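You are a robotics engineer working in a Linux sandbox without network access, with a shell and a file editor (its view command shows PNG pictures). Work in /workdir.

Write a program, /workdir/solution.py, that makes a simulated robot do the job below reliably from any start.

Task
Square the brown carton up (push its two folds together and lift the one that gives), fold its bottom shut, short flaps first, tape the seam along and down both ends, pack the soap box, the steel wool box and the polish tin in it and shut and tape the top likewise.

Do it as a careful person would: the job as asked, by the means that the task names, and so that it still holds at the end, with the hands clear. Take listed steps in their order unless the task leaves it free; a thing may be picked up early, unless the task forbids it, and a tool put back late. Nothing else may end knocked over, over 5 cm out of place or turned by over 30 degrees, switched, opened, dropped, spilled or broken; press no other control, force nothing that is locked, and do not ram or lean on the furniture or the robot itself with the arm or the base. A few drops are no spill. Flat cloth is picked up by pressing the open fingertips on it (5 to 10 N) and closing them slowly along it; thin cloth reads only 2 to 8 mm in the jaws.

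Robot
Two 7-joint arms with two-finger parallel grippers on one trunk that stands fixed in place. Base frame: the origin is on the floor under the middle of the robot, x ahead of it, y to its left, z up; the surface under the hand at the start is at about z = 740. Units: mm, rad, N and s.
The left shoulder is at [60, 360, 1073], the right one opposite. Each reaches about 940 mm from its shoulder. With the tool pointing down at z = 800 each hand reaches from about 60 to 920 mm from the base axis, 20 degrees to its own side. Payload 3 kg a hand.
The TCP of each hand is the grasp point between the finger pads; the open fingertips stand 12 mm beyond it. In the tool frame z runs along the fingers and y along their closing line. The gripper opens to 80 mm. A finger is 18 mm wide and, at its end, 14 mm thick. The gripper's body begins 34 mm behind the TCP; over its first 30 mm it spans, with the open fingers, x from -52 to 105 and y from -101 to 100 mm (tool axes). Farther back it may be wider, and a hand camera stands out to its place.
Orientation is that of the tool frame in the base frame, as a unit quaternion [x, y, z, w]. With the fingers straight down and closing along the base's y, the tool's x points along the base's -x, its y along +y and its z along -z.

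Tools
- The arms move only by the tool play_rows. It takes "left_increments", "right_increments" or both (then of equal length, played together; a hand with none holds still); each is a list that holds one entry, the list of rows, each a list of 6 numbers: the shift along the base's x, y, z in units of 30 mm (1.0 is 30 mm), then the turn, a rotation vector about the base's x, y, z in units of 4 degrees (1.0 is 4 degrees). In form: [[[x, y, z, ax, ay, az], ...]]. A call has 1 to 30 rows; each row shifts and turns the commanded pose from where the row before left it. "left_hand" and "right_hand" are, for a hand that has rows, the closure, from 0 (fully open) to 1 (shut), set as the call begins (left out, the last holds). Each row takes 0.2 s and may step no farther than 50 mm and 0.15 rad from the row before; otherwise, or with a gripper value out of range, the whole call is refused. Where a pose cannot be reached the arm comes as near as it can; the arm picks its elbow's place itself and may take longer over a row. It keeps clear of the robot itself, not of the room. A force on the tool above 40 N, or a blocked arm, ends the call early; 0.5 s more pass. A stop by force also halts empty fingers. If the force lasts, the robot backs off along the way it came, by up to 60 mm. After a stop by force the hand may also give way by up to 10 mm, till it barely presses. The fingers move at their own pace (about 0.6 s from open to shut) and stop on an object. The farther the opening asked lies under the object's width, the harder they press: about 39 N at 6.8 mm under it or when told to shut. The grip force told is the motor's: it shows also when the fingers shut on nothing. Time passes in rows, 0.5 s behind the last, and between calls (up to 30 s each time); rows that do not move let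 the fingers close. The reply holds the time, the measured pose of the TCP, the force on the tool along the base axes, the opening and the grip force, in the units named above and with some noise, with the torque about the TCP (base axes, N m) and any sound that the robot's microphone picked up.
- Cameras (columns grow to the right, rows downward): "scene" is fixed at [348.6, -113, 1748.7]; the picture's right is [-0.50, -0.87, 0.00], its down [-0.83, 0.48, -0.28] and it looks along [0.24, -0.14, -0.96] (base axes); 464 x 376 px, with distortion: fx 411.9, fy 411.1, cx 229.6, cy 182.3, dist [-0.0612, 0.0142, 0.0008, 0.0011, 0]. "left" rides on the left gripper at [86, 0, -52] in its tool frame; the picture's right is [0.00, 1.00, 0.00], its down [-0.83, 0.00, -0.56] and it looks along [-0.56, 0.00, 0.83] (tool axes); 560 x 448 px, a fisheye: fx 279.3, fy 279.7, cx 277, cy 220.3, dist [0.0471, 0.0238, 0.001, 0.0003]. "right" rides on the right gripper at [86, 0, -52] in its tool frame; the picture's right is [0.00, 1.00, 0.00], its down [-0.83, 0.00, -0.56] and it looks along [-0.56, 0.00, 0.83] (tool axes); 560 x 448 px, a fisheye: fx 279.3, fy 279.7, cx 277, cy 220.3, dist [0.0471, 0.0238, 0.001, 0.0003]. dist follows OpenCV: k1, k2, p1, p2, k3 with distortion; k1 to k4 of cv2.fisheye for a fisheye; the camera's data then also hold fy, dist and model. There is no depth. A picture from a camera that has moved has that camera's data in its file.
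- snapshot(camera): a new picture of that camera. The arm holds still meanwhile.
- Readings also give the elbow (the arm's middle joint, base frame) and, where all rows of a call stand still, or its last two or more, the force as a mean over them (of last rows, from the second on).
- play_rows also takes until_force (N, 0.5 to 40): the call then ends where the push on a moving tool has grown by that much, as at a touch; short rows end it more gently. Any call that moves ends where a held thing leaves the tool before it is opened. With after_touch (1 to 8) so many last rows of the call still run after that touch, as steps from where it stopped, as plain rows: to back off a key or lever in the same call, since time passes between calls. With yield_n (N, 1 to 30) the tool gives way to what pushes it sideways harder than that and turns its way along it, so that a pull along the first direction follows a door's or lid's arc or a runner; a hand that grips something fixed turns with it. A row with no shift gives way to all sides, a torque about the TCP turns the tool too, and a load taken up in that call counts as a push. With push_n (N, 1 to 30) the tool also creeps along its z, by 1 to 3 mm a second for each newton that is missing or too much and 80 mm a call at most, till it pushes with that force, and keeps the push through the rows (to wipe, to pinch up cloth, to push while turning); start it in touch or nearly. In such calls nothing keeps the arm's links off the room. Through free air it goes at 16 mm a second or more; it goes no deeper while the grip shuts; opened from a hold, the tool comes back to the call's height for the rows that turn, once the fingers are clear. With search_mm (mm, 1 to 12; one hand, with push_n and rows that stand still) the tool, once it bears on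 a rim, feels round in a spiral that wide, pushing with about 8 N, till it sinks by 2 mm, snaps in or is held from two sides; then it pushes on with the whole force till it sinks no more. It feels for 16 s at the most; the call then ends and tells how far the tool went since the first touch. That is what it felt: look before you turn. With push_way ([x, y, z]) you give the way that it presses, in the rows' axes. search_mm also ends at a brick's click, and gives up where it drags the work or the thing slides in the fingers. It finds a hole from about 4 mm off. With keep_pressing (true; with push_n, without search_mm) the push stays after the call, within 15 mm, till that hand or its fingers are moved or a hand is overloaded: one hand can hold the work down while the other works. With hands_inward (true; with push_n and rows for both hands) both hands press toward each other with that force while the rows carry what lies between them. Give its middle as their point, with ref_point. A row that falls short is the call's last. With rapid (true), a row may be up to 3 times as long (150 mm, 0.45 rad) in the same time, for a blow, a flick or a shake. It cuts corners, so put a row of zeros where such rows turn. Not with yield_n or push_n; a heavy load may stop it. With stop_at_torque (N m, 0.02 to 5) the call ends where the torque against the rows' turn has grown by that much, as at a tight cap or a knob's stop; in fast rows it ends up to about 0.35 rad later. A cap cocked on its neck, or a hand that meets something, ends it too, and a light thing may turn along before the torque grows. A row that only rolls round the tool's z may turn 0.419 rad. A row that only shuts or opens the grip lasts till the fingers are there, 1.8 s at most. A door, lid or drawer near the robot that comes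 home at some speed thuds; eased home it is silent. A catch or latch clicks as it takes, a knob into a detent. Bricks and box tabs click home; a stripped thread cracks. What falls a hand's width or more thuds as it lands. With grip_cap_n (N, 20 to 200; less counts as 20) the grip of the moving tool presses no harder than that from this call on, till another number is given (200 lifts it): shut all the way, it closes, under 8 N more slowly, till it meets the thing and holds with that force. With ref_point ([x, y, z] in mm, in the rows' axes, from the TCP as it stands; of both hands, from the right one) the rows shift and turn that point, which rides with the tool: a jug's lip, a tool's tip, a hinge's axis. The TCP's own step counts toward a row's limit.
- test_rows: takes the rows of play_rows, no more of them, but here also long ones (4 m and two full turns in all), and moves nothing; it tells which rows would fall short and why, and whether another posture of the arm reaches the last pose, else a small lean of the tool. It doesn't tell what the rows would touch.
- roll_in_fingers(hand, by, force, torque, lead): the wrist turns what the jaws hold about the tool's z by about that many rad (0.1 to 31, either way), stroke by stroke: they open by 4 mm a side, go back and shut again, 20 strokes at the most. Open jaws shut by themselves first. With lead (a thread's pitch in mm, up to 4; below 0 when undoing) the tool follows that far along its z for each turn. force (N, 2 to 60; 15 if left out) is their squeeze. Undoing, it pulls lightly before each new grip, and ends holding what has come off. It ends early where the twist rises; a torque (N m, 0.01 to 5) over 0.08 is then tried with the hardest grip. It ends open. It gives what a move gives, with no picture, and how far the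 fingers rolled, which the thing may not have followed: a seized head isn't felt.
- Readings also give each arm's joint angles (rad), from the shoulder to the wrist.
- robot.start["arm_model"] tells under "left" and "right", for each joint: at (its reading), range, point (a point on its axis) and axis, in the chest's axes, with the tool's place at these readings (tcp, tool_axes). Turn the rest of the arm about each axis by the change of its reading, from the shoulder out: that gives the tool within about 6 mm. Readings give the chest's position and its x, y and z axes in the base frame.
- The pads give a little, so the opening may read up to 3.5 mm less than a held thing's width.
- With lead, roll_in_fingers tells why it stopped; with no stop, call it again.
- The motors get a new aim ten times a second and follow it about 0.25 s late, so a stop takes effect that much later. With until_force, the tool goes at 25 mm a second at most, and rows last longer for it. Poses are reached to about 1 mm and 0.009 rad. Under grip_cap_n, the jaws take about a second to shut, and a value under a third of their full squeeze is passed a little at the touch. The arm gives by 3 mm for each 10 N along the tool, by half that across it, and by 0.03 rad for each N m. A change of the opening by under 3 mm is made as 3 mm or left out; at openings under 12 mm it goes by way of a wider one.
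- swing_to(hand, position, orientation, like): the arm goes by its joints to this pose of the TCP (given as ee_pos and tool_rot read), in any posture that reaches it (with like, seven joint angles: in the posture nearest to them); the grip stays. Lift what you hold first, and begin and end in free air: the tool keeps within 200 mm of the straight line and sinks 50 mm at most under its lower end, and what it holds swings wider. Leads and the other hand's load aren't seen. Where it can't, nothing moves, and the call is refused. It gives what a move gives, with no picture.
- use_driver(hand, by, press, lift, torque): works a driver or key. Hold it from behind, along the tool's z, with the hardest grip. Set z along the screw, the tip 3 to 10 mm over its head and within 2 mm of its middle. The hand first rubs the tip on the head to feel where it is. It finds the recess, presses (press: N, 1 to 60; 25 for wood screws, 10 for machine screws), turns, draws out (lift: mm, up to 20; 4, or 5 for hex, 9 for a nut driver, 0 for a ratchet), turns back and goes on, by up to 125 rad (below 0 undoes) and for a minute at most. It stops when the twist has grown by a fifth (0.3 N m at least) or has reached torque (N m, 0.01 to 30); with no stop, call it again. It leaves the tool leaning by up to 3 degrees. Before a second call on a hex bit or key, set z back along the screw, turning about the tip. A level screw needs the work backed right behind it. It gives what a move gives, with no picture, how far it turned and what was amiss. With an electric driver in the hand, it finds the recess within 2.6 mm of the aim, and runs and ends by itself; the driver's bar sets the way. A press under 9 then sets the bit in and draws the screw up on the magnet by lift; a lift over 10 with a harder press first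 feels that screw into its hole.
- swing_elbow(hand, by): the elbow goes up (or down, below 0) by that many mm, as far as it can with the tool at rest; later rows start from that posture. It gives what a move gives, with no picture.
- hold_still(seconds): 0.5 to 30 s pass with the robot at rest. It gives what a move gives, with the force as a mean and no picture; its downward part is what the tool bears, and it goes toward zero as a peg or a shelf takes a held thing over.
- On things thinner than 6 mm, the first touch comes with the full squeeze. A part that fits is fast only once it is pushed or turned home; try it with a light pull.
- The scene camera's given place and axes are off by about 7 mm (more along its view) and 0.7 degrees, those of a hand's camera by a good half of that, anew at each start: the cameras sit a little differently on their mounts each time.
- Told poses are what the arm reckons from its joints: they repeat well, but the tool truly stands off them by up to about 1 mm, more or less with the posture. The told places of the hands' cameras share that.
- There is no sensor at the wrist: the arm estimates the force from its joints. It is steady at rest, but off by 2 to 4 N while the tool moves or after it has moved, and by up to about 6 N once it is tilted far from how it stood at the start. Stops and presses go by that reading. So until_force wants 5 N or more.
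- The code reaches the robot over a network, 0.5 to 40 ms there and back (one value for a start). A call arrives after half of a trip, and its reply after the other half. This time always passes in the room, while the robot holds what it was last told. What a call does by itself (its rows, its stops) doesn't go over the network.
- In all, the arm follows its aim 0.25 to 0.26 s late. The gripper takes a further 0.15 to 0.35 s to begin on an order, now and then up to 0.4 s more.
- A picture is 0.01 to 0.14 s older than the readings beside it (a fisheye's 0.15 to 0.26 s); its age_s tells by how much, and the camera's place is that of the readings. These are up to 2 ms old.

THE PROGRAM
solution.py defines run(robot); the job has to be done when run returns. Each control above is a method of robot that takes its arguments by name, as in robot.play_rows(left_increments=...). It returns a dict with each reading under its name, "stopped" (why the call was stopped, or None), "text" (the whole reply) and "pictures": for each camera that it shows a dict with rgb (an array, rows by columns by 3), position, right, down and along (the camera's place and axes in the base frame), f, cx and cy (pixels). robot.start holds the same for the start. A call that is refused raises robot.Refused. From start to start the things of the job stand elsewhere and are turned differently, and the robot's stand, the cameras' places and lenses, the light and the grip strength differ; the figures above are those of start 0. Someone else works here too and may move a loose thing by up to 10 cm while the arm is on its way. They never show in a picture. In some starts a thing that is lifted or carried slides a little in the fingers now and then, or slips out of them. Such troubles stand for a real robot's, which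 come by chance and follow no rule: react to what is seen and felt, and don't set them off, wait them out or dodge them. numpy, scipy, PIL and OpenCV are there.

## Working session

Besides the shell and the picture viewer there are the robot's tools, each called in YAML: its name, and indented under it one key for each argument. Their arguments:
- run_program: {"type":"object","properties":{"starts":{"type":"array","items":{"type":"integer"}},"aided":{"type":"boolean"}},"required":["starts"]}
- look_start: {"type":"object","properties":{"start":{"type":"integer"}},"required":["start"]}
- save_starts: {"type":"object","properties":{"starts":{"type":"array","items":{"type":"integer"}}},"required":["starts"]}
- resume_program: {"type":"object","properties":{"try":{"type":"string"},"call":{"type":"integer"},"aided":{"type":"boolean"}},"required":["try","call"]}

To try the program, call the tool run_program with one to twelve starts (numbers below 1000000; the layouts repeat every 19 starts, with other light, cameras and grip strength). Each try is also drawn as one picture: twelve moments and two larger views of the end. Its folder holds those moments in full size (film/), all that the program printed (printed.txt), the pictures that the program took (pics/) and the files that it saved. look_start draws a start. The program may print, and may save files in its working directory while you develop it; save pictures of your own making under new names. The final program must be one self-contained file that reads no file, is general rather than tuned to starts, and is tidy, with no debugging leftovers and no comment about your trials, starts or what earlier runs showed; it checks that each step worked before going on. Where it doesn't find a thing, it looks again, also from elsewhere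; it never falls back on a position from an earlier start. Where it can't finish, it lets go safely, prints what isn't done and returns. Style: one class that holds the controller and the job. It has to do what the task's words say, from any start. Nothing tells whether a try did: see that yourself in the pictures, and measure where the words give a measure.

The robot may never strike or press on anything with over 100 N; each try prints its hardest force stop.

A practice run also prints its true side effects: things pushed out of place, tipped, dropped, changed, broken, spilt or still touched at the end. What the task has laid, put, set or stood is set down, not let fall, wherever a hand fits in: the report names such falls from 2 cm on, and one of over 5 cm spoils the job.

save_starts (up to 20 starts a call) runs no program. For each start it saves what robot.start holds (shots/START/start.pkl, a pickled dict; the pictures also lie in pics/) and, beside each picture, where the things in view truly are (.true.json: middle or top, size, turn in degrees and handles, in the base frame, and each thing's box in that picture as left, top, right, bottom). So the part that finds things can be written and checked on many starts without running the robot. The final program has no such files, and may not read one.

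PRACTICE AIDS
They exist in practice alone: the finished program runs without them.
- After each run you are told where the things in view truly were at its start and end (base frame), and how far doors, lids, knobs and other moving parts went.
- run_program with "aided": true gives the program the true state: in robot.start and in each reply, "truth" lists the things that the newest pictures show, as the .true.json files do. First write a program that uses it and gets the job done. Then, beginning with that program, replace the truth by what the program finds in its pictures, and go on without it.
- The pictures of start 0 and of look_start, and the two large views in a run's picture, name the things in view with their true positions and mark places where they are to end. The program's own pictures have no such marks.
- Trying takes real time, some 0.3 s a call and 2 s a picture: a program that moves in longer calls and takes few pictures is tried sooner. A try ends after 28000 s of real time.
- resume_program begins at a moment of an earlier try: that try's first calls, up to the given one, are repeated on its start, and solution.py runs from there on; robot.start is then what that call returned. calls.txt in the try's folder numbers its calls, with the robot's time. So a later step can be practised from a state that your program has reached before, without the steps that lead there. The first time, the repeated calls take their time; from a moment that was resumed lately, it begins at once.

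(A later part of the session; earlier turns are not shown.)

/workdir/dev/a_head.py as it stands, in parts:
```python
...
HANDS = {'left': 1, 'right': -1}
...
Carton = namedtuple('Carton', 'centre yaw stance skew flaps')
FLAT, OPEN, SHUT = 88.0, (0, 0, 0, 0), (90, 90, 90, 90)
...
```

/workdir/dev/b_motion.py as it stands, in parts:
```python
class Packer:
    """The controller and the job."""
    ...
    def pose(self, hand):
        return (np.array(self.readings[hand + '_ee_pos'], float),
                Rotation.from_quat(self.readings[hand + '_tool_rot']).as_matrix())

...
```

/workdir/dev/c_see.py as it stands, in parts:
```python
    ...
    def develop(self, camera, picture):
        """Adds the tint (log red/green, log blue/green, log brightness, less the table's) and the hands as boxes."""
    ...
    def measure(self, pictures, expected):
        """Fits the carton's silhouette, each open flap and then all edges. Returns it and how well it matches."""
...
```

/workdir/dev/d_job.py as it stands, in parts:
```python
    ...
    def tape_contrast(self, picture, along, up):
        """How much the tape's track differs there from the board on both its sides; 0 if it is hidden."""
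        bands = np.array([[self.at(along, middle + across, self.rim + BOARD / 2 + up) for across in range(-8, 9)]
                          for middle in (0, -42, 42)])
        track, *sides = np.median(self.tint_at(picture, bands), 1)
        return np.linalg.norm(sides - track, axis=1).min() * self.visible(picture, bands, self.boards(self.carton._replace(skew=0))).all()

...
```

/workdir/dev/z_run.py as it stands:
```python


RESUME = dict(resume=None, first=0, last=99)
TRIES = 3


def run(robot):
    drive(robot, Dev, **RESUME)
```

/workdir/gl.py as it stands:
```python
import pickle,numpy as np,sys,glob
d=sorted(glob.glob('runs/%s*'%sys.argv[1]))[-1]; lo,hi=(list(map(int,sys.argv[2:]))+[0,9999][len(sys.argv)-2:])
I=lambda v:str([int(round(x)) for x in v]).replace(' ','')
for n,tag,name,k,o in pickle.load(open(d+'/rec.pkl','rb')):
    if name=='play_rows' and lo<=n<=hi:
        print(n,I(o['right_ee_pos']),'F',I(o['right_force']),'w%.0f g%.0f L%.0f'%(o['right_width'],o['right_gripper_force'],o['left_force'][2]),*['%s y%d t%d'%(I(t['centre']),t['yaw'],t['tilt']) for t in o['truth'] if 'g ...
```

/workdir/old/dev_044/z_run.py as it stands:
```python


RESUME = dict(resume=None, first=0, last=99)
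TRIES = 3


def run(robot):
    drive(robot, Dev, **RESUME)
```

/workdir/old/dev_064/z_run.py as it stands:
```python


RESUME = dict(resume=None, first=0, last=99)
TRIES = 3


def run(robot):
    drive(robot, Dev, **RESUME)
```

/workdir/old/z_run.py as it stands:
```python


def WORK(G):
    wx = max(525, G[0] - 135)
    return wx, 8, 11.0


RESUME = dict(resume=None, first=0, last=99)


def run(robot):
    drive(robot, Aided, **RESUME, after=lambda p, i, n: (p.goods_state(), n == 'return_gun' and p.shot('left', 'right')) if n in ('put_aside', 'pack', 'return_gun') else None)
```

View /workdir/runs/064_start65/film.png

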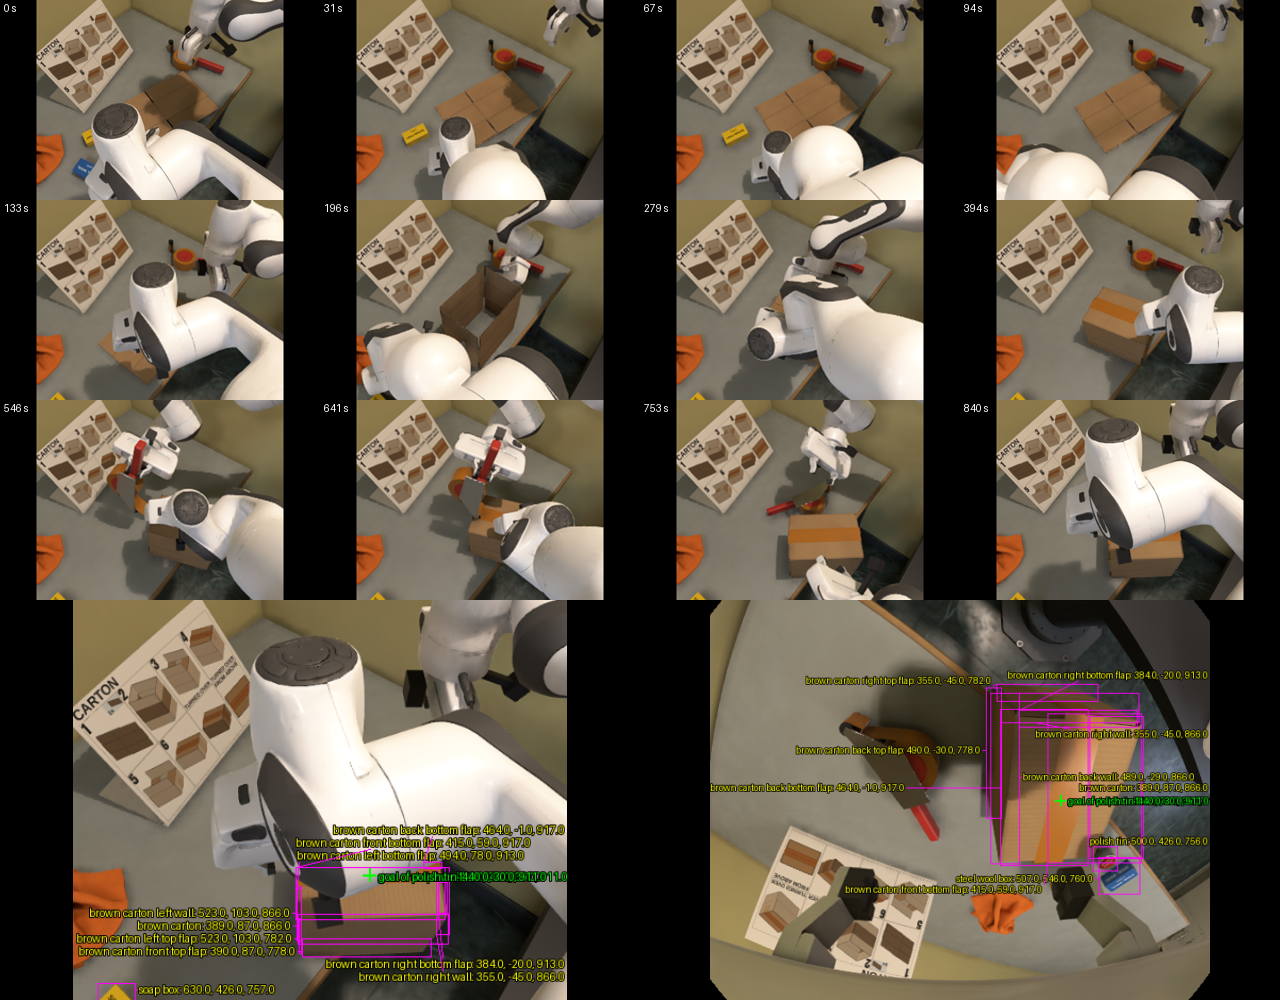

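```bash
cd /workdir && python3 - <<'E'
from PIL import Image
d='runs/064_start65/pics/'
ims=[Image.open(d+n+'.png') for n in ('234_left','235_right','237_left','240_left')]
o=Image.new('RGB',(1120,896))
for i,m in enumerate(ims): o.paste(m,((i%2)*560,(i//2)*448))
o.save('v/a.png')
E
cat runs/064_start65/pics/237_left.json | head -c 700; cat off.py
```

```text
{"position": [715.9, 175.5, 1031.3], "right": [0.9397, -0.3418, -0.0002], "down": [-0.2447, -0.6728, 0.6981], "along": [-0.2387, -0.656, -0.716], "f": 279.3, "cx": 277.0, "cy": 220.3, "fy": 279.7, "dist": [0.0471, 0.0238, 0.001, 0.0003], "model": "fisheye", "age_s": 0.235}"""offline helper: from off import *; p=at('043_start1'); pic=p.pic(n)"""
import pickle,glob,numpy as np,types
np.set_printoptions(precision=1,suppress=True,linewidth=200)
exec(''.join(open(f'/workdir/dev/{f}.py').read() for f in open('/workdir/parts').read().split()))
class Off(Packer):
    def __init__(s,run,step=None):
        s.runname=run; s.rec=pickle.load(open(f'runs/{run}/rec.pkl','rb'))
        first=[o for *_,o in s.rec if 'left_ee_pos' in o][0]
        Packer.__init__(s,types.SimpleNamespace(start=first))
        if step is not None:
            s.__dict__.update(pickle.load(open(f'runs/{run}/states.pkl','rb'))[step][1]); s.carton=s.carton and Carton(*s.carton)
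    def pic(s,n):
        s.T={}
        for k,_,_,_,o in s.rec:
            if k<=n: s.readings.update(o); s.T.update({t['name']:t for t in o.get('truth') or []})
        o=pickle.load(open(glob.glob(f'runs/{s.runname}/snap_{n:03d}_*')[0],'rb')); (c,p),=o['pictures'].items()
        return s.develop(c,p)
```

View /workdir/v/a.png

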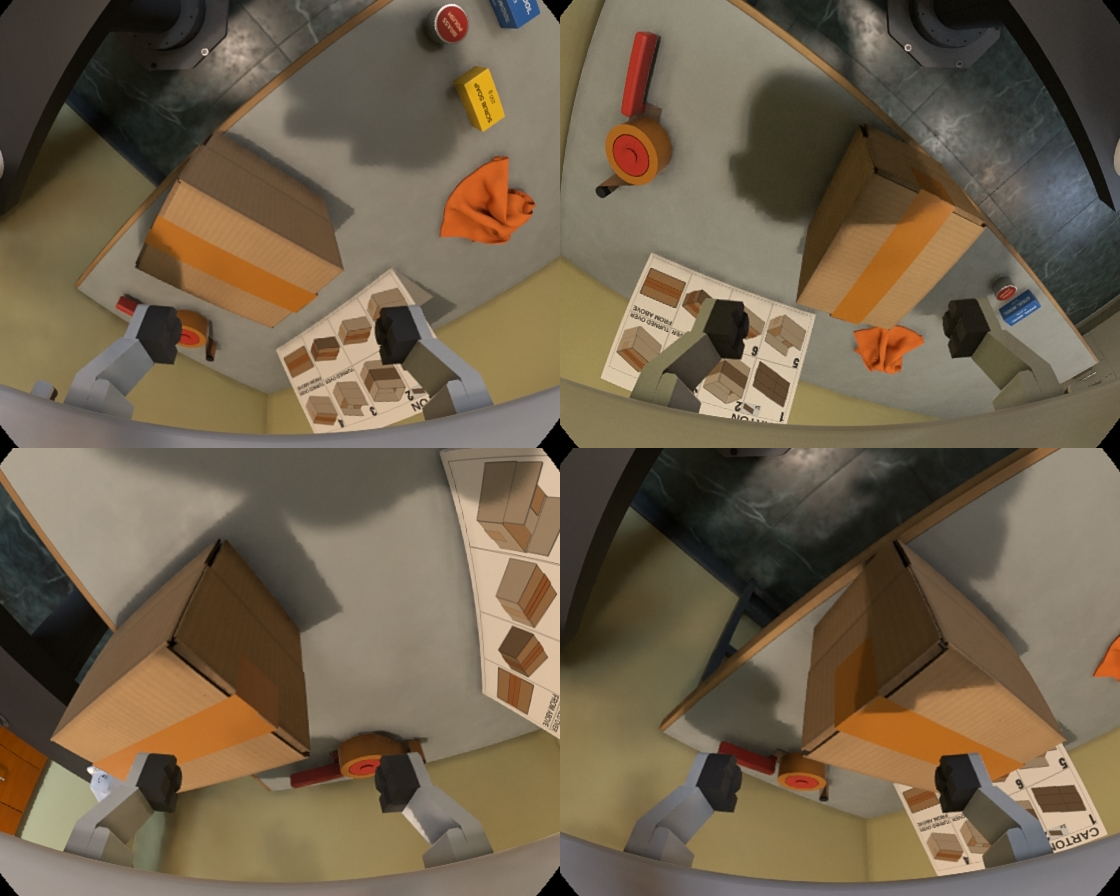

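```bash
cd /workdir && sed -i 's/^TRIES = 3/TRIES = 4/' dev/z_run.py && ./rs - 0 99
```

```text
(no output)
```

run_program:
  starts: [57,65]
  aided: true

```text
start 57: the program ran to its end; ended at 778 s after 382 calls; force stops 0; side effects: none; picture: runs/065_start57/film.png
truly, at the start (base frame, mm): brown carton middle [503.0, -245.0, 742.0], turned -79.0 degrees; soap box middle [667.0, -18.0, 757.0], turned 109.0 degrees; brown carton inside top [459.0, -254.0, 818.0], turned -79.0 degrees; steel wool box middle [487.0, -31.0, 760.0], turned 38.0 degrees; polish tin middle [499.0, 118.0, 756.0], turned -109.0 degrees; brown carton back bottom flap middle [443.0, -409.0, 751.0], turned to 0.0 degrees (shut 90.0, open 0.0); brown carton back wall middle [531.0, -393.0, 751.0], turned to 178.0 degrees (shut 90.0, open 0.0); brown carton front bottom flap middle [415.0, -262.0, 742.0], turned to 0.0 degrees (shut 90.0, open 0.0); brown carton left bottom flap middle [413.0, -227.0, 748.0], turned to 0.0 degrees (shut 90.0, open 0.0); brown carton left wall middle [496.0, -211.0, 748.0], turned to 2.0 degrees (shut 90.0, open 0.0); brown carton back top flap middle [618.0, -376.0, 751.0], turned to 0.0 degrees (shut 90.0, open 0.0); brown carton front top flap middle [590.0, -229.0, 742.0], turned to 0.0 degrees (shut 90.0, open 0.0); brown carton left top flap middle [580.0, -195.0, 748.0], turned to 0.0 degrees (shut 90.0, open 0.0); orange cloth middle [763.0, 180.0, 766.0], its own corners [[837.0, 143.0, 743.0], [753.0, 228.0, 743.0], [665.0, 235.0, 743.0], [762.0, 56.0, 743.0]], 28% lying open; red tape gun middle [574.0, -586.0, 769.0], turned 10.0 degrees
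truly, at the end (base frame, mm): brown carton middle [479.0, 79.0, 792.0], turned 15.0 degrees; brown carton left top flap middle [428.0, -14.0, 839.0], turned to 90.0 degrees (shut 90.0, open 0.0); brown carton front top flap middle [489.0, 42.0, 843.0], turned to 90.3 degrees (shut 90.0, open 0.0); brown carton back top flap middle [510.0, -32.0, 843.0], turned to 90.2 degrees (shut 90.0, open 0.0); brown carton left wall middle [391.0, -24.0, 792.0], turned to 89.5 degrees (shut 90.0, open 0.0); brown carton back wall middle [519.0, -69.0, 792.0], turned to 90.5 degrees (shut 90.0, open 0.0); brown carton right top flap middle [571.0, 23.0, 839.0], turned to 90.0 degrees (shut 90.0, open 0.0); brown carton right wall middle [607.0, 33.0, 792.0], turned to 89.5 degrees (shut 90.0, open 0.0); orange cloth middle [763.0, 180.0, 766.0], its own corners [[837.0, 143.0, 743.0], [753.0, 228.0, 743.0], [665.0, 235.0, 743.0], [762.0, 56.0, 743.0]], 28% lying open
truly, parts that move: brown carton back bottom flap turns from 90 (shut) to 0 (open) degrees: 0 at the start, 0 to 90.3 on the way, 90 at the end; brown carton back wall turns from 90 (shut) to 0 (open) degrees: 178 at the start, 45 to 178 on the way, 90.5 at the end; brown carton front bottom flap turns from 90 (shut) to 0 (open) degrees: 0 at the start, -2 to 90.3 on the way, 90 at the end; brown carton left bottom flap turns from 90 (shut) to 0 (open) degrees: 0 at the start, 0 to 140.8 on the way, 89.7 at the end; brown carton left wall turns from 90 (shut) to 0 (open) degrees: 2 at the start, 2 to 135 on the way, 89.5 at the end; brown carton back top flap turns from 90 (shut) to 0 (open) degrees: 0 at the start, -73.4 to 90.3 on the way, 90.2 at the end; brown carton front top flap turns from 90 (shut) to 0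 (open) degrees: 0 at the start, -73.7 to 90.3 on the way, 90.3 at the end; brown carton left top flap turns from 90 (shut) to 0 (open) degrees: 0 at the start, -4.1 to 132.7 on the way, 90 at the end

start 65: the program ran to its end; ended at 514 s after 288 calls; force stops 4, the hardest at 48 N; side effects: none; picture: runs/065_start65/film.png
truly, at the start (base frame, mm): brown carton middle [634.0, -38.0, 742.0], turned -107.0 degrees; soap box middle [743.0, 172.0, 757.0], turned 71.0 degrees; brown carton inside top [592.0, -24.0, 818.0], turned -107.0 degrees; steel wool box middle [650.0, 286.0, 760.0], turned 14.0 degrees; polish tin middle [490.0, 176.0, 756.0], turned 151.0 degrees; brown carton back bottom flap middle [505.0, -154.0, 751.0], turned to 0.0 degrees (shut 90.0, open 0.0); brown carton back wall middle [589.0, -181.0, 751.0], turned to 178.0 degrees (shut 90.0, open 0.0); brown carton right bottom flap middle [498.0, -189.0, 744.0], turned to -0.0 degrees (shut 90.0, open 0.0); brown carton back top flap middle [674.0, -207.0, 751.0], turned to 0.0 degrees (shut 90.0, open 0.0); brown carton left bottom flap middle [564.0, 21.0, 748.0], turned to 0.0 degrees (shut 90.0, open 0.0); brown carton front bottom flap middle [550.0, -11.0, 742.0], turned to 0.0 degrees (shut 90.0, open 0.0); brown carton left wall middle [645.0, -4.0, 748.0], turned to 2.0 degrees (shut 90.0, open 0.0); brown carton front top flap middle [719.0, -64.0, 742.0], turned to 0.0 degrees (shut 90.0, open 0.0); brown carton left top flap middle [726.0, -29.0, 748.0], turned to 0.0 degrees (shut 90.0, open 0.0); red tape gun middle [674.0, -386.0, 769.0], turned 10.0 degrees
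truly, at the end (base frame, mm): brown carton middle [494.0, 130.0, 854.0], turned -66.0 degrees; soap box middle [626.0, 426.0, 757.0], turned -179.0 degrees; steel wool box middle [506.0, 546.0, 760.0], turned 1.0 degrees; polish tin middle [500.0, 426.0, 756.0], turned -170.0 degrees; brown carton right wall middle [526.0, 58.0, 965.0], turned to 89.1 degrees (shut 90.0, open 0.0); brown carton right top flap middle [448.0, 24.0, 965.0], turned to 0.0 degrees (shut 90.0, open 0.0); brown carton front top flap middle [413.0, 94.0, 854.0], turned to 0.7 degrees (shut 90.0, open 0.0); brown carton back top flap middle [474.0, -46.0, 853.0], turned to 0.1 degrees (shut 90.0, open 0.0); brown carton front bottom flap middle [556.0, 115.0, 853.0], turned to 90.3 degrees (shut 90.0, open 0.0); brown carton back wall middle [556.0, -11.0, 853.0], turned to 90.9 degrees (shut 90.0, open 0.0); brown carton back bottom flap middle [587.0, 45.0, 854.0], turned to 90.1 degrees (shut 90.0, open 0.0); red tape gun middle [475.0, -102.0, 768.0], turned 19.0 degrees; brown carton left bottom flap middle [567.0, 80.0, 780.0], turned to 90.0 degrees (shut 90.0, open 0.0); brown carton left wall middle [524.0, 61.0, 742.0], turned to 89.1 degrees (shut 90.0, open 0.0); brown carton left top flap middle [446.0, 27.0, 742.0], turned to 0.2 degrees (shut 90.0, open 0.0)
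truly, parts that move: brown carton back bottom flap turns from 90 (shut) to 0 (open) degrees: 0 at the start, 0 to 90.3 on the way, 90.1 at the end; brown carton back wall turns from 90 (shut) to 0 (open) degrees: 178 at the start, 45 to 178 on the way, 90.9 at the end; brown carton right bottom flap turns from 90 (shut) to 0 (open) degrees: -0 at the start, -0 to 144.8 on the way, 90 at the end; brown carton back top flap turns from 90 (shut) to 0 (open) degrees: 0 at the start, -0.3 to 1.5 on the way, 0.1 at the end; brown carton left bottom flap turns from 90 (shut) to 0 (open) degrees: 0 at the start, 0 to 142 on the way, 90 at the end; brown carton front bottom flap turns from 90 (shut) to 0 (open) degrees: 0 at the start, -2 to 90.3 on the way, 90.3 at the end; brown carton left wall turns from 90 (shut) to 0 (open) degrees: 2 at the start, 2 to 135 on the way, 89.1 at the end; brown carton front top flap turns from 90 (shut) to 0 (open) degrees: 0 at the start, -0.2 to 1.5 on the way, 0.7 at the end
```

```bash
cd /workdir && grep -n -E "TROUBLE|FAILED|DONE|contrast|handle|gun |== step|felt" runs/065_start65/log.txt | cut -c1-220; grep -E "contrast" runs/065_start57/log.txt
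```

```text
1:== step 0 survey [] after call 0 t=0
7:== step 1 clear_table [] after call 9 t=6
44:== step 2 slide_flat [] after call 45 t=72
65:== step 3 square_up [] after call 71 t=104
82:== step 4 stand_bottom_up [] after call 88 t=155
93:== step 5 fold_short_flaps [] after call 99 t=180
116:== step 6 seal [] after call 123 t=236
127:   found gun handle [ 591.9 -416.9] 10 err [2.2 0.7] -0.2
131:   handle 40402 changed 0.000 end row 365
135:   handle 41763 changed 0.075 end row 366
141:   felt [-1.4  1.5]
149:   felt [1.  1.4]
160:   felt [ 1.5 -0.9]
172:TROUBLE stopped in row 11 (right hand): the held thing left the tool; the commanded pose is now the measured one
184:TROUBLE the tape gun is nowhere to be seen
196:TROUBLE the tape gun is nowhere to be seen
208:TROUBLE the tape gun is nowhere to be seen
221:   contrast 12 13 13 64 65 68 69 70 72 50 52 52 64 60 69 69 69 67
225:== step 7 turn_upright [] after call 235 t=417
238:TROUBLE stopped in row 24 (right hand): the force on the tool passed its limit at 40 N (the readings are from after the stop); the commanded pose is now the measured one
249:TROUBLE stopped in row 24 (right hand): the force on the tool passed its limit at 48 N (the readings are from after the stop); the commanded pose is now the measured one
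260:TROUBLE stopped in row 24 (right hand): the force on the tool passed its limit at 46 N (the readings are from after the stop); the commanded pose is now the measured one
271:TROUBLE stopped in row 25 (right hand): the force on the tool passed its limit at 40 N (the readings are from after the stop); the commanded pose is now the measured one
279:FAILED stopped in row 25 (right hand): the force on the tool passed its limit at 40 N (the readings are from after the stop); the commanded pose is now the measured one
   contrast 14 13 16 72 71 69 69 69 67 34 37 44 72 71 69 70 68 69
   contrast 10 10 11 71 70 68 70 67 71 19 25 32 69 70 67 71 66 68
```

View /workdir/runs/065_start65/film.png

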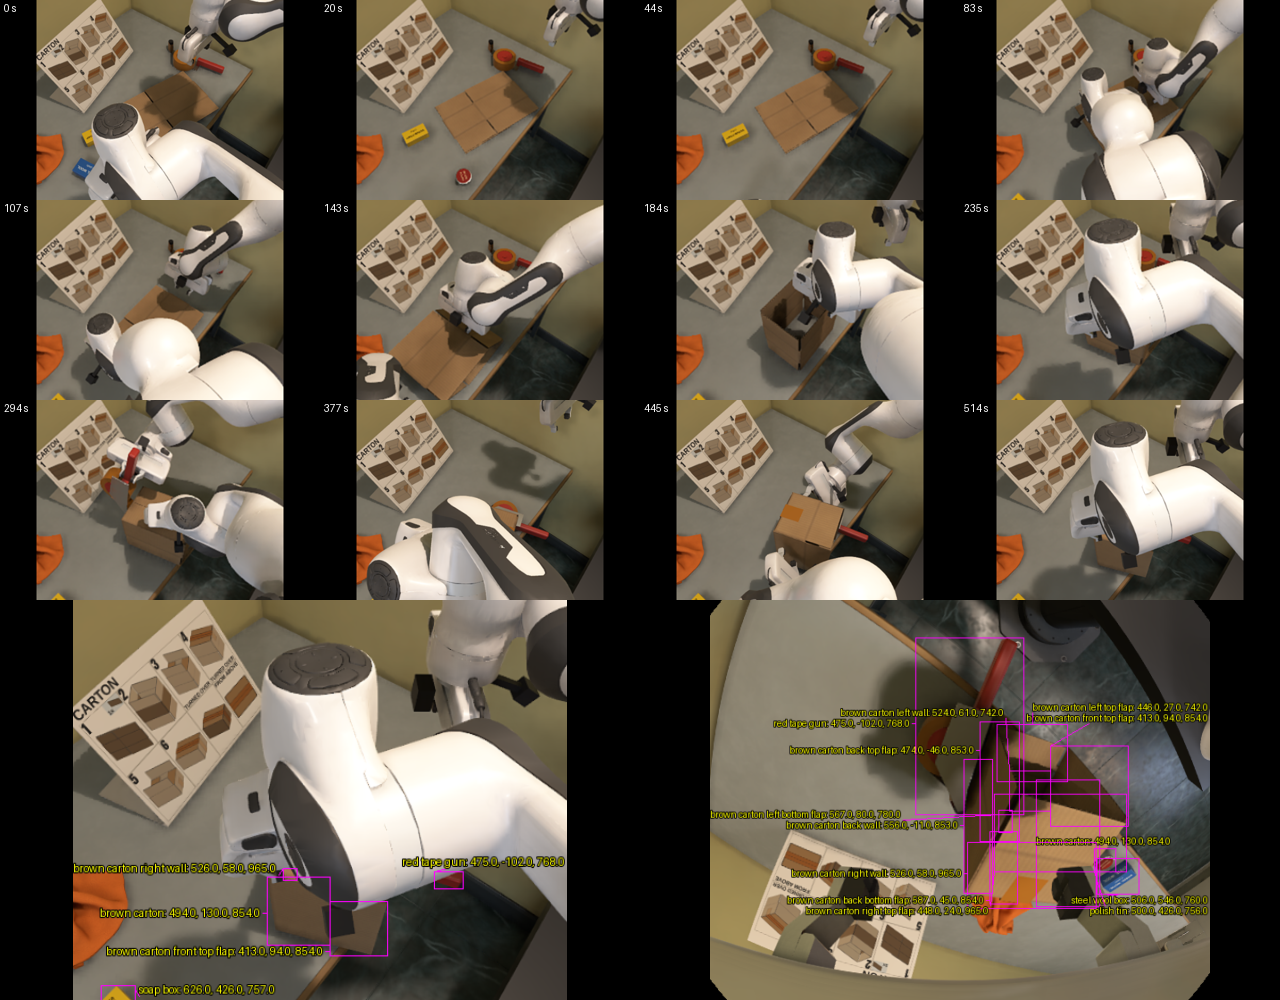

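```bash
cd /workdir && cat > offp.py <<'E'
"""offline from a final-build run's pics: from offp import *; p=P('064_start65'); p.pic(234,other=235)"""
from off import *
import json
from PIL import Image
class P(Packer):
    def __init__(s,run):
        s.runname=run
        st={f'{h}_{k}':v for h in HANDS for k,v in (('ee_pos',[400,900*HANDS[h],1500]),('tool_rot',[0,1,0,0]),('width',80))}
        Packer.__init__(s,types.SimpleNamespace(start=st))
    def load(s,n):
        f=glob.glob(f'runs/{s.runname}/pics/{n:03d}_*.json')[0]; d=json.load(open(f)); c=f[:-5].split('_')[-1]
        d={k:np.array(v) if isinstance(v,list) else v for k,v in d.items()}; d['rgb']=np.array(Image.open(f[:-5]+'.png').convert('RGB'))
        if c!='scene':
            rot=np.column_stack([d['right'],d['down'],d['along']])@np.column_stack([[0,1,0],[-.829,0,-.559],[-.559,0,.829]]).T
            s.readings[c+'_ee_pos']=d['position']-rot@[86,0,-52]; s.readings[c+'_tool_rot']=Rotation.from_matrix(rot).as_quat()
        return c,d
    def pic(s,n,other=None):
        if other: s.load(other)
        return s.develop(*s.load(n))
E
python3 - <<'E'
from offp import *
p=P('064_start65')
pics=[p.pic(232,233),p.pic(233)]
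k,m=p.measure(pics,Carton(np.array([545,10,740.]),15,'bottom up',0,SHUT)); print(k,m); p.carton=k
pics=[p.pic(234),p.pic(235),p.pic(237),p.pic(240)]
for side, (along, up) in itertools.product((1, -1), ((114, -48), (114, -29), (114, -11), *((k, 1) for k in range(5, 110, 19)))):
    print(side*along,up,[int(100*p.tape_contrast(q,side*along,up)) for q in pics])
E
```

```text
Carton(centre=array([541.5,  13.6, 740. ]), yaw=np.float64(14.797857984557567), stance='bottom up', skew=np.float64(0.34664301131344544), flaps=(np.float64(89.99954993079956), np.float64(89.99984792264468), np.float64(89.99306230775937), np.float64(89.99453681951609))) 1.5767390554213678
114 -48 [0, 0, 1, 0]
114 -29 [0, 0, 11, 0]
114 -11 [0, 0, 12, 0]
5 1 [62, 64, 0, 0]
24 1 [63, 67, 0, 0]
43 1 [67, 68, 47, 0]
62 1 [70, 70, 48, 0]
81 1 [71, 70, 45, 0]
100 1 [72, 71, 45, 0]
-114 -48 [0, 32, 0, 43]
-114 -29 [0, 34, 0, 40]
-114 -11 [7, 39, 0, 42]
-5 1 [62, 64, 0, 0]
-24 1 [62, 64, 0, 0]
-43 1 [59, 59, 0, 70]
-62 1 [63, 59, 0, 69]
-81 1 [62, 50, 0, 64]
-100 1 [58, 46, 0, 65]
```

```bash
cd /workdir && cat > tl.py <<'E'
"""tl.py RUN... : tape lengths down both ends, from final-build pictures"""
from offp import *
import sys,os
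for run in sys.argv[1:]:
    p=P(run); fs=sorted(os.path.basename(f)[:-5] for f in glob.glob(f'runs/{run}/pics/*.json')); ns=[(int(f[:3]),f[4:]) for f in fs]
    for i in range(len(ns)-5):
        w=ns[i:i+6]
        if [c for _,c in w]==['left','right','left','right','left','left'] and [n-w[0][0] for n,_ in w][:4]==[0,1,2,3] and w[5][0]-w[0][0]<10:
            pics=[p.pic(w[0][0],w[1][0]),p.pic(w[1][0])]
            st='bottom up' if p.pose('left')[0][2]>1080 else 'upright'
            k,m=p.measure(pics,Carton(np.array([p.pose('left')[0][0]+85,10,740.]),15,st,0,SHUT)); p.carton=k; o=[]
            for side,(n,_) in zip((1,-1),w[4:]):
                q=p.pic(n); c=np.array([p.tape_contrast(q,side*114,-u) for u in range(8,90)]); lev=np.median(c[:20])
                o.append((8+int(np.argmax(np.convolve(c,np.ones(3)/3,'same')[1:]<lev/2))+1,int(lev*100)))
            print(run,w[0][0],st,'far %s near %s'%tuple(o))
E
python3 tl.py $(cd runs; ls -d 064_*)
```

```text
064_start57 212 bottom up far (65, 13) near (52, 42)
064_start57 472 upright far (9, 14) near (9, 25)
064_start58 211 bottom up far (67, 12) near (53, 43)
064_start58 421 upright far (9, 14) near (9, 45)
064_start59 237 bottom up far (63, 11) near (61, 46)
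064_start59 537 upright far (9, 11) near (9, 46)
064_start60 212 bottom up far (61, 12) near (66, 32)
064_start60 422 upright far (9, 9) near (89, 26)
064_start61 213 bottom up far (71, 12) near (63, 40)
064_start61 423 upright far (9, 13) near (89, 39)
064_start62 211 bottom up far (72, 15) near (61, 34)
064_start62 421 upright far (9, 11) near (73, 25)
064_start63 213 bottom up far (60, 11) near (66, 36)
064_start63 421 upright far (9, 11) near (89, 41)
064_start64 211 bottom up far (69, 14) near (66, 42)
064_start64 420 upright far (9, 14) near (9, 43)
064_start65 232 bottom up far (39, 12) near (58, 42)
064_start65 425 bottom up far (56, 24) near (59, 44)
064_start66 269 bottom up far (59, 15) near (61, 40)
064_start66 518 upright far (9, 10) near (68, 30)
```

```bash
cd /workdir && ls runs/065_start65/snap_1[6-9]* | xargs -n1 basename | tr '\n' ' '; sed -n '168,186p' runs/065_start65/log.txt | cut -c1-150; python3 gl.py 065_start65 160 175; cat sv.py; ls runs/064_start57/pics/*.png | xargs -n1 basename | tail -50 | tr '\n' ' '
```

```text
snap_167_scene.pkl snap_175_right.pkl snap_177_right.pkl snap_179_right.pkl snap_181_right.pkl snap_183_scene.pkl snap_191_right.pkl snap_193_right.pkl snap_195_right.pkl snap_197_right.pkl snap_199_scene.pkl seal @165 L F[3,-1,2] w80 R F[-1,3,-1] w22 | [526,86,866] y-165 t90 B90,90,90,90 T?,1,0,0 W89
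seal @166 L F[2,-1,2] w80 R F[2,2,4] w0 | [504,121,866] y-161 t90 B90,90,90,90 T0,1,0,? W89
   note: heard: thud
   note: stopped in row 11 (right hand): the held thing left the tool; the commanded pose is now the measured one
TROUBLE stopped in row 11 (right hand): the held thing left the tool; the commanded pose is now the measured one
seal @168 L F[2,-1,2] w80 R F[2,2,4] w0 | [504,121,866] y-161 t90 B90,90,90,90 T0,1,?,0 W?
seal @169 L F[2,-1,2] w80 R F[2,2,4] w20 | [504,121,866] y-161 t90 B90,90,90,90 T0,1,?,0 W?
seal @170 L F[2,-1,2] w80 R F[1,2,2] w20 | [504,121,866] y-161 t90 B90,90,90,90 T0,1,?,0 W?
seal @171 L F[1,0,2] w80 R F[1,0,1] w20 | [504,121,866] y-161 t90 B90,90,90,90 T0,1,?,0 W?
seal @172 L F[2,-2,2] w80 R F[0,1,1] w80 | [504,121,866] y-161 t90 B90,90,90,90 T0,1,?,0 W?
seal @173 L F[2,-1,1] w80 R F[-1,0,2] w80 | [504,121,866] y-161 t90 B90,90,90,90 T0,1,?,0 W?
seal @174 L F[2,-2,2] w80 R F[0,1,1] w80 | [504,121,866] y-161 t90 B90,90,90,90 T0,1,?,0 W?
seal @176 L F[1,-1,2] w80 R F[1,1,1] w80 | [504,121,866] y-161 t90 B90,90,90,90 T0,1,0,0 W89
seal @178 L F[1,-1,2] w80 R F[1,1,0] w80 | [504,121,866] y-161 t90 B90,90,90,90 T0,1,?,0 W89
seal @180 L F[2,-1,2] w80 R F[-1,0,0] w80 | [504,121,866] y-161 t90 B90,90,90,90 T0,1,?,0 W89
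seal @182 L F[2,-1,2] w80 R F[-1,1,0] w80 | [504,121,866] y-161 t90 B90,90,90,90 T0,1,?,0 W89
TROUBLE the tape gun is nowhere to be seen
seal @184 L F[2,-1,2] w80 R F[-1,1,0] w80 | [504,121,866] y-161 t90 B90,90,90,90 T0,1,?,0 W89
seal @185 L F[2,-1,2] w80 R F[-1,1,0] w80 | [504,121,866] y-161 t90 B90,90,90,90 T0,1,?,0 W89
160 [297,-56,992] F [-4,0,2] w23 g20 L18 [337,-45,985] y14 t89   
161 [344,-44,1032] F [-1,0,0] w23 g20 L18 [379,-34,1011] y13 t89   
162 [316,-52,1039] F [0,1,-1] w23 g20 L18 [350,-42,1018] y14 t89   
163 [373,-37,1151] F [0,1,0] w23 g20 L18 [400,-29,1119] y13 t89   
164 [373,-37,1150] F [0,1,1] w23 g20 L0 [400,-29,1118] y13 t89   
165 [592,-123,1147] F [-1,3,-1] w22 g19 L2 [617,-116,1112] y11 t89   
166 [594,-217,1009] F [2,2,4] w0 g15 L2 [493,-116,768] y19 t176 d): the held thing left the tool  thud
168 [594,-217,1009] F [2,2,4] w0 g14 L2 [492,-117,767] y20 t174   
169 [594,-217,1009] F [2,2,4] w20 g0 L2 [492,-117,767] y20 t174   
170 [600,-222,1039] F [1,2,2] w20 g0 L2 [492,-117,767] y20 t174   
171 [600,-222,1070] F [1,0,1] w20 g0 L2 [492,-117,767] y20 t174   
172 [459,-300,1110] F [0,1,1] w80 g0 L2 [492,-117,767] y20 t174   
174 [694,-340,1110] F [0,1,1] w80 g0 L2 [492,-117,767] y20 t174   
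#!/usr/bin/env python3
# sv.py RUN_startS cols scale n_cam ... -> v/a.png
import sys,pickle,glob,numpy as np,cv2
r,n,sc=sys.argv[1],int(sys.argv[2]),float(sys.argv[3]); L=[]
for k in sys.argv[4:]:
    f=glob.glob('runs/%s/snap_%03d_*.pkl'%(r,int(k)))[0]; c,p=list(pickle.load(open(f,'rb'))['pictures'].items())[0]; im=p['rgb'][...,::-1]
    if c!='scene': im=im[::-1,::-1]
    im=cv2.resize(im,(int(560*sc),int(448*sc)),interpolation=cv2.INTER_CUBIC if sc>=0.83 else cv2.INTER_AREA); im=(255*(im/255.)**0.75).astype(np.uint8)
    cv2.putText(im,k+c,(3,14),0,0.5,(0,255,255),1); L.append(im)
while len(L)%n: L.append(L[0]*0)
cv2.imwrite('v/a.png',np.vstack([np.hstack(L[i:i+n]) for i in range(0,len(L),n)]))
325_left.png 340_left.png 341_right.png 344_left.png 358_left.png 359_right.png 376_right.png 377_right.png 381_right.png 385_right.png 420_right.png 422_right.png 424_right.png 426_right.png 437_right.png 439_right.png 441_right.png 443_right.png 453_right.png 455_right.png 458_right.png 460_right.png 472_left.png 473_right.png 474_left.png 475_right.png 477_left.png 479_left.png 484_right.png 486_right.png 488_right.png 490_right.png 501_left.png 502_right.png 504_right.png 506_right.png 508_right.png 510_right.png 520_left.png 521_right.png 523_right.png 525_right.png 527_right.png 530_right.png 540_left.png 541_right.png 543_right.png 545_right.png 547_right.png 549_right.png 
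```

```bash
cd /workdir && ./sv.py 065_start65 2 0.9 175 177 179 181 && cp v/a.png v/b.png; cat > pv.py <<'E'
#!/usr/bin/env python3
# pv.py RUN_startS cols scale n ... -> v/a.png  (from pics/)
import sys,glob,numpy as np,cv2
r,n,sc=sys.argv[1],int(sys.argv[2]),float(sys.argv[3]); L=[]
for k in sys.argv[4:]:
    f=glob.glob('runs/%s/pics/%03d_*.png'%(r,int(k)))[0]; im=cv2.imread(f); c=f[:-4].split('_')[-1]
    if c!='scene': im=im[::-1,::-1]
    im=cv2.resize(im,(int(560*sc),int(448*sc)),interpolation=cv2.INTER_CUBIC if sc>=0.83 else cv2.INTER_AREA); im=(255*(im/255.)**0.75).astype(np.uint8)
    cv2.putText(im,k+c,(3,14),0,0.5,(0,255,255),1); L.append(im)
while len(L)%n: L.append(L[0]*0)
cv2.imwrite('v/a.png',np.vstack([np.hstack(L[i:i+n]) for i in range(0,len(L),n)]))
E
chmod +x pv.py; ./pv.py 064_start57 4 0.6 420 422 424 426 437 439 441 443 543 545 547 549
```

```text
(no output)
```

View /workdir/v/b.png

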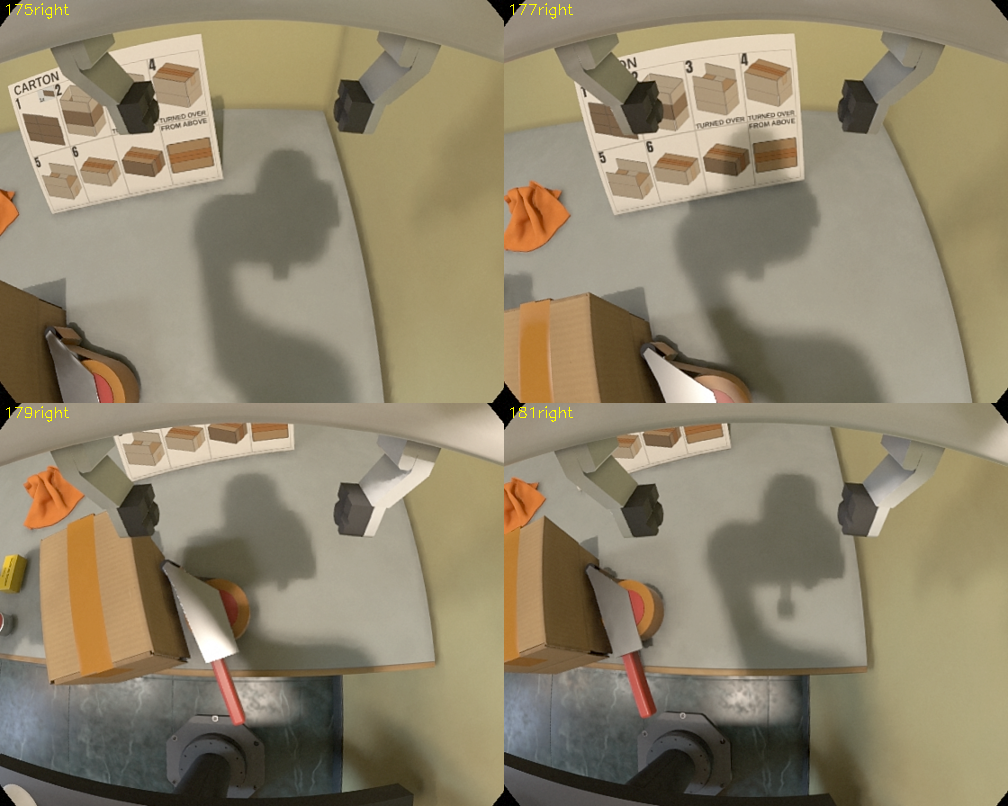

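View /workdir/v/a.png

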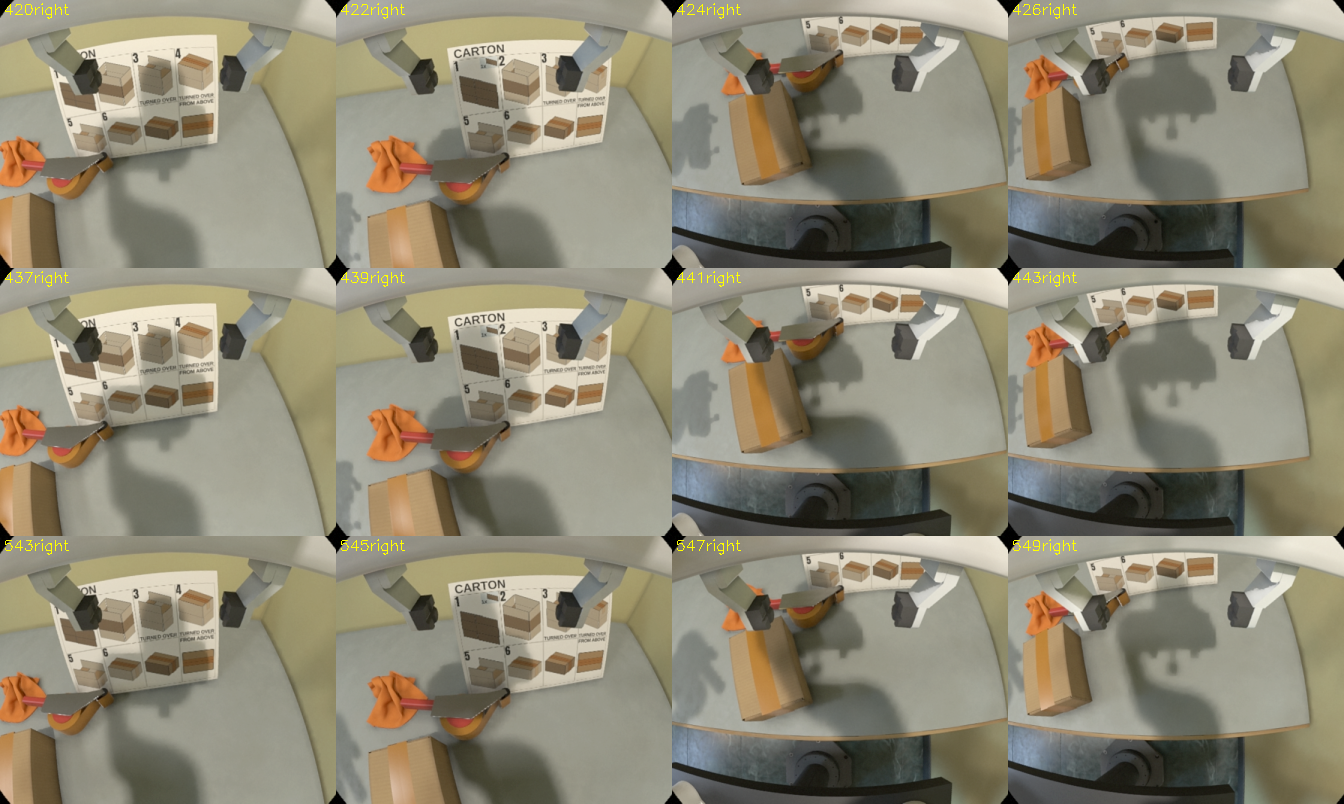

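```bash
cd /workdir && for s in 59 66; do ls runs/064_start$s/pics/*.png | xargs -n1 basename | sed 's/.png//; s/_left/L/; s/_right/R/; s/_scene/S/' | tr '\n' ' '; echo; done; sed -n '335,362p' runs/064_start57/calls.txt | tr '\n' ';'; echo; python3 - <<'E'
import pickle,glob,numpy as np
f=lambda v:str([int(round(x)) for x in v]).replace(' ','')
n=0
for r in sorted(glob.glob('runs/0[3-6]*/rec.pkl')):
    rec=pickle.load(open(r,'rb'))
    if not rec or rec[0][0]>1: continue
    n+=1; last=None; prev=None
    for i,(k,tag,name,a,o) in enumerate(rec):
        if o.get('stopped') and 'right hand' in o['stopped'] and 'left the tool' in o['stopped']:
            g=[t for *_,q in rec[i:i+14] for t in q.get('truth') or [] if t['name']=='red tape gun']
            print(r[5:-8],k,'from',f(prev['right_ee_pos']),'to',f(o['right_ee_pos']),o['stopped'][11:17],'rows',len(a['right_increments'][0]),'->',g and '%s y%d t%d'%(f(g[-1]['centre']),g[-1]['yaw'],g[-1]['tilt']))
        if 'right_ee_pos' in o: prev=o
print(n)
E
```

```text
000L 000R 000S 004L 005R 008L 009R 010S 012L 030L 031S 033L 035L 038L 051L 053L 056L 068L 071L 083L 088R 099L 100R 103L 104R 106L 107R 109L 110R 134L 135R 147L 148R 162L 163R 175L 176R 188R 189R 193R 198R 232R 237L 238R 239L 240R 242L 244L 258L 259R 270L 271R 281L 282R 284L 286L 308L 309R 311L 316L 318L 332L 333R 335L 337L 338S 340L 342L 344L 365L 366R 368L 373L 375L 390L 391R 393L 407L 408R 426R 427R 431R 435R 469R 471R 473R 475R 485R 487R 489R 491R 494R 495R 499R 510R 512R 514R 517R 520R 521R 525R 533R 537L 538R 539L 540R 542L 544L 
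000L 000R 000S 004L 005R 008L 009R 010S 012L 025L 028L 030L 043L 046L 048L 061L 066R 078L 079R 081L 082R 085L 086R 088L 089R 114L 115R 127L 128R 142L 143R 156L 157R 168R 169R 171R 172R 177R 182R 219R 221R 223R 225R 241R 243R 245R 247R 251R 252R 256R 265R 269L 270R 271L 272R 274L 276L 290L 291R 302L 303R 313L 314R 316L 318L 331L 332R 334L 336L 337S 339L 341L 343L 364L 365R 367L 372L 374L 395L 396R 399L 404L 406L 416L 417R 419L 421L 423L 438L 439R 441L 455L 456R 473R 474R 478R 483R 514R 518L 519R 520L 521R 523L 525L 
335 677.6 s play_rows;336 682.4 s play_rows;337 686.6 s play_rows;338 686.6 s snapshot;339 687.4 s play_rows;340 690.0 s play_rows;341 694.1 s play_rows;342 694.8 s play_rows;343 697.0 s play_rows;344 698.5 s play_rows;345 699.9 s play_rows;346 702.8 s play_rows;347 706.4 s play_rows;348 707.1 s play_rows;349 709.2 s play_rows;350 712.2 s play_rows;351 714.3 s play_rows;352 716.3 s play_rows;353 722.2 s play_rows;354 725.8 s play_rows;355 726.5 s play_rows;356 730.2 s play_rows;357 732.8 s play_rows;358 735.7 s play_rows;359 736.9 s play_rows;360 738.6 s play_rows;361 739.7 s play_rows;362 742.4 s play_rows;
044_start10 366 from [493,-522,1080] to [511,-418,1083] row 5  rows 24 -> [310,-268,764] y24 t169
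044_start5 139 from [544,-558,771] to [557,-556,814] row 9  rows 24 -> [574,-536,769] y10 t0
045_start13 462 from [634,-453,901] to [634,-453,886] row 4  rows 30 -> [632,-451,769] y7 t0
045_start6 339 from [632,-399,900] to [547,-268,924] row 13 rows 28 -> [536,-308,769] y10 t0
045_start6 386 from [323,-42,1074] to [545,-221,972] row 20 rows 30 -> [516,-110,817] y-8 t90
057_start48 167 from [496,-551,901] to [582,-552,901] row 5  rows 5 -> [586,-586,769] y27 t0
057_start50 139 from [641,-557,771] to [651,-555,808] row 8  rows 23 -> [674,-535,769] y11 t0
057_start50 163 from [641,-558,770] to [656,-556,818] row 10 rows 23 -> [679,-542,769] y16 t0
065_start65 166 from [592,-123,1147] to [594,-217,1009] row 11 rows 29 -> [492,-117,767] y20 t174
54
```

```bash
cd /workdir && ls runs/064_start65/pics/*.png | xargs -n1 basename | sed 's/.png//; s/_left/L/; s/_right/R/; s/_scene/S/' | tail -45 | tr '\n' ' '; echo; sed -n '270,431p' runs/064_start65/calls.txt | awk '{printf "%s:%s%s ", $1,$2,substr($4,1,2)}'; ls runs/064_start65/film; cat dev/e3.py
```

```text
186R 191R 196R 228R 232L 233R 234L 235R 237L 240L 248L 249R 260R 261R 265R 275R 277R 279R 281R 297R 299R 301R 303R 306R 307R 311R 316R 342L 343R 353R 354R 359R 363R 425L 426R 427L 428R 430L 432L 452L 453R 463L 464R 473L 474R 
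270:518.3pl 271:520.1pl 272:524.4pl 273:524.5sn 274:525.6pl 275:528.3pl 276:532.5pl 277:533.2pl 278:535.4pl 279:536.9pl 280:538.4pl 281:540.0pl 282:541.5pl 283:543.0pl 284:544.6pl 285:546.2pl 286:548.2pl 287:550.3pl 288:556.9pl 289:558.4pl 290:565.0pl 291:566.9pl 292:568.0pl 293:569.4pl 294:572.7pl 295:574.1sw 296:576.0sw 297:576.0sn 298:576.1sn 299:580.4pl 300:584.3pl 301:586.6pl 302:590.2pl 303:592.7pl 304:594.5pl 305:596.2pl 306:598.7pl 307:602.5pl 308:602.5sn 309:602.7sn 310:604.3pl 311:607.9pl 312:610.2pl 313:610.3sn 314:615.4pl 315:618.4pl 316:622.6pl 317:622.7sn 318:623.5pl 319:626.0pl 320:630.1pl 321:630.9pl 322:633.0pl 323:634.4pl 324:637.3pl 325:640.9pl 326:641.6pl 327:643.7pl 328:646.7pl 329:649.0pl 330:651.0pl 331:656.9pl 332:660.7pl 333:661.4pl 334:665.1pl 335:667.7pl 336:670.6pl 337:672.0pl 338:673.7pl 339:674.9pl 340:678.3pl 341:680.3pl 342:681.8pl 343:683.4pl 344:684.7pl 345:685.6pl 346:687.8pl 347:690.0pl 348:691.0pl 349:692.4pl 350:693.9pl 351:695.5pl 352:696.8pl 353:697.8pl 354:699.9pl 355:702.2pl 356:703.1pl 357:704.6pl 358:706.1pl 359:707.6pl 360:709.0pl 361:709.9pl 362:712.1pl 363:714.4pl 364:715.3pl 365:717.6pl 366:719.2pl 367:720.7pl 368:722.1pl 369:723.0pl 370:725.2pl 371:727.8pl 372:728.7pl 373:732.4pl 374:736.7sw 375:739.2sw 376:739.2sn 377:739.3sn 378:739.8sn 379:739.8sn 380:741.8pl 381:741.8sn 382:744.4pl 383:744.4sn 384:746.9pl 385:747.7sw 386:748.5sw 387:753.1pl 388:754.6pl 389:756.4pl 390:757.7pl 391:758.6pl 392:760.8pl 393:767.3pl 394:769.7pl 395:776.2pl 396:778.2pl 397:779.3pl 398:780.7pl 399:785.2pl 400:786.7sw 401:787.6sw 402:787.6sn 403:787.7sn 404:792.6pl 405:794.2pl 406:796.1pl 407:797.5pl 408:798.4pl 409:802.9pl 410:804.5sw 411:805.2sw 412:805.3sn 413:805.3sn 414:810.1pl 415:811.6pl 416:813.6pl 417:814.9pl 418:815.9pl 419:820.4pl 420:822.0sw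 421:822.7sw 422:822.8sn 423:822.8sn 424:827.7pl 425:829.3pl 426:831.2pl 427:832.6pl 428:833.5pl 429:838.0pl 430:839.6sw 431:840.3sw 00_0s.png
01_31s.png
02_67s.png
03_94s.png
04_133s.png
05_196s.png
06_279s.png
07_394s.png
08_546s.png
09_641s.png
10_753s.png
11_840s.png


def restore(robot, run, step, n):
    tap = Tap(robot, n); p = Dev(tap); aim = p.aim
    _, saved, T = pickle.load(open('/workdir/runs/%s/states.pkl' % run, 'rb'))[step]
    p.__dict__.update(saved); p.carton = p.carton and Carton(*p.carton); p.aim = aim; tap.T = {**T, **tap.T}; tap.tag = 'seal'
    return p, tap
```

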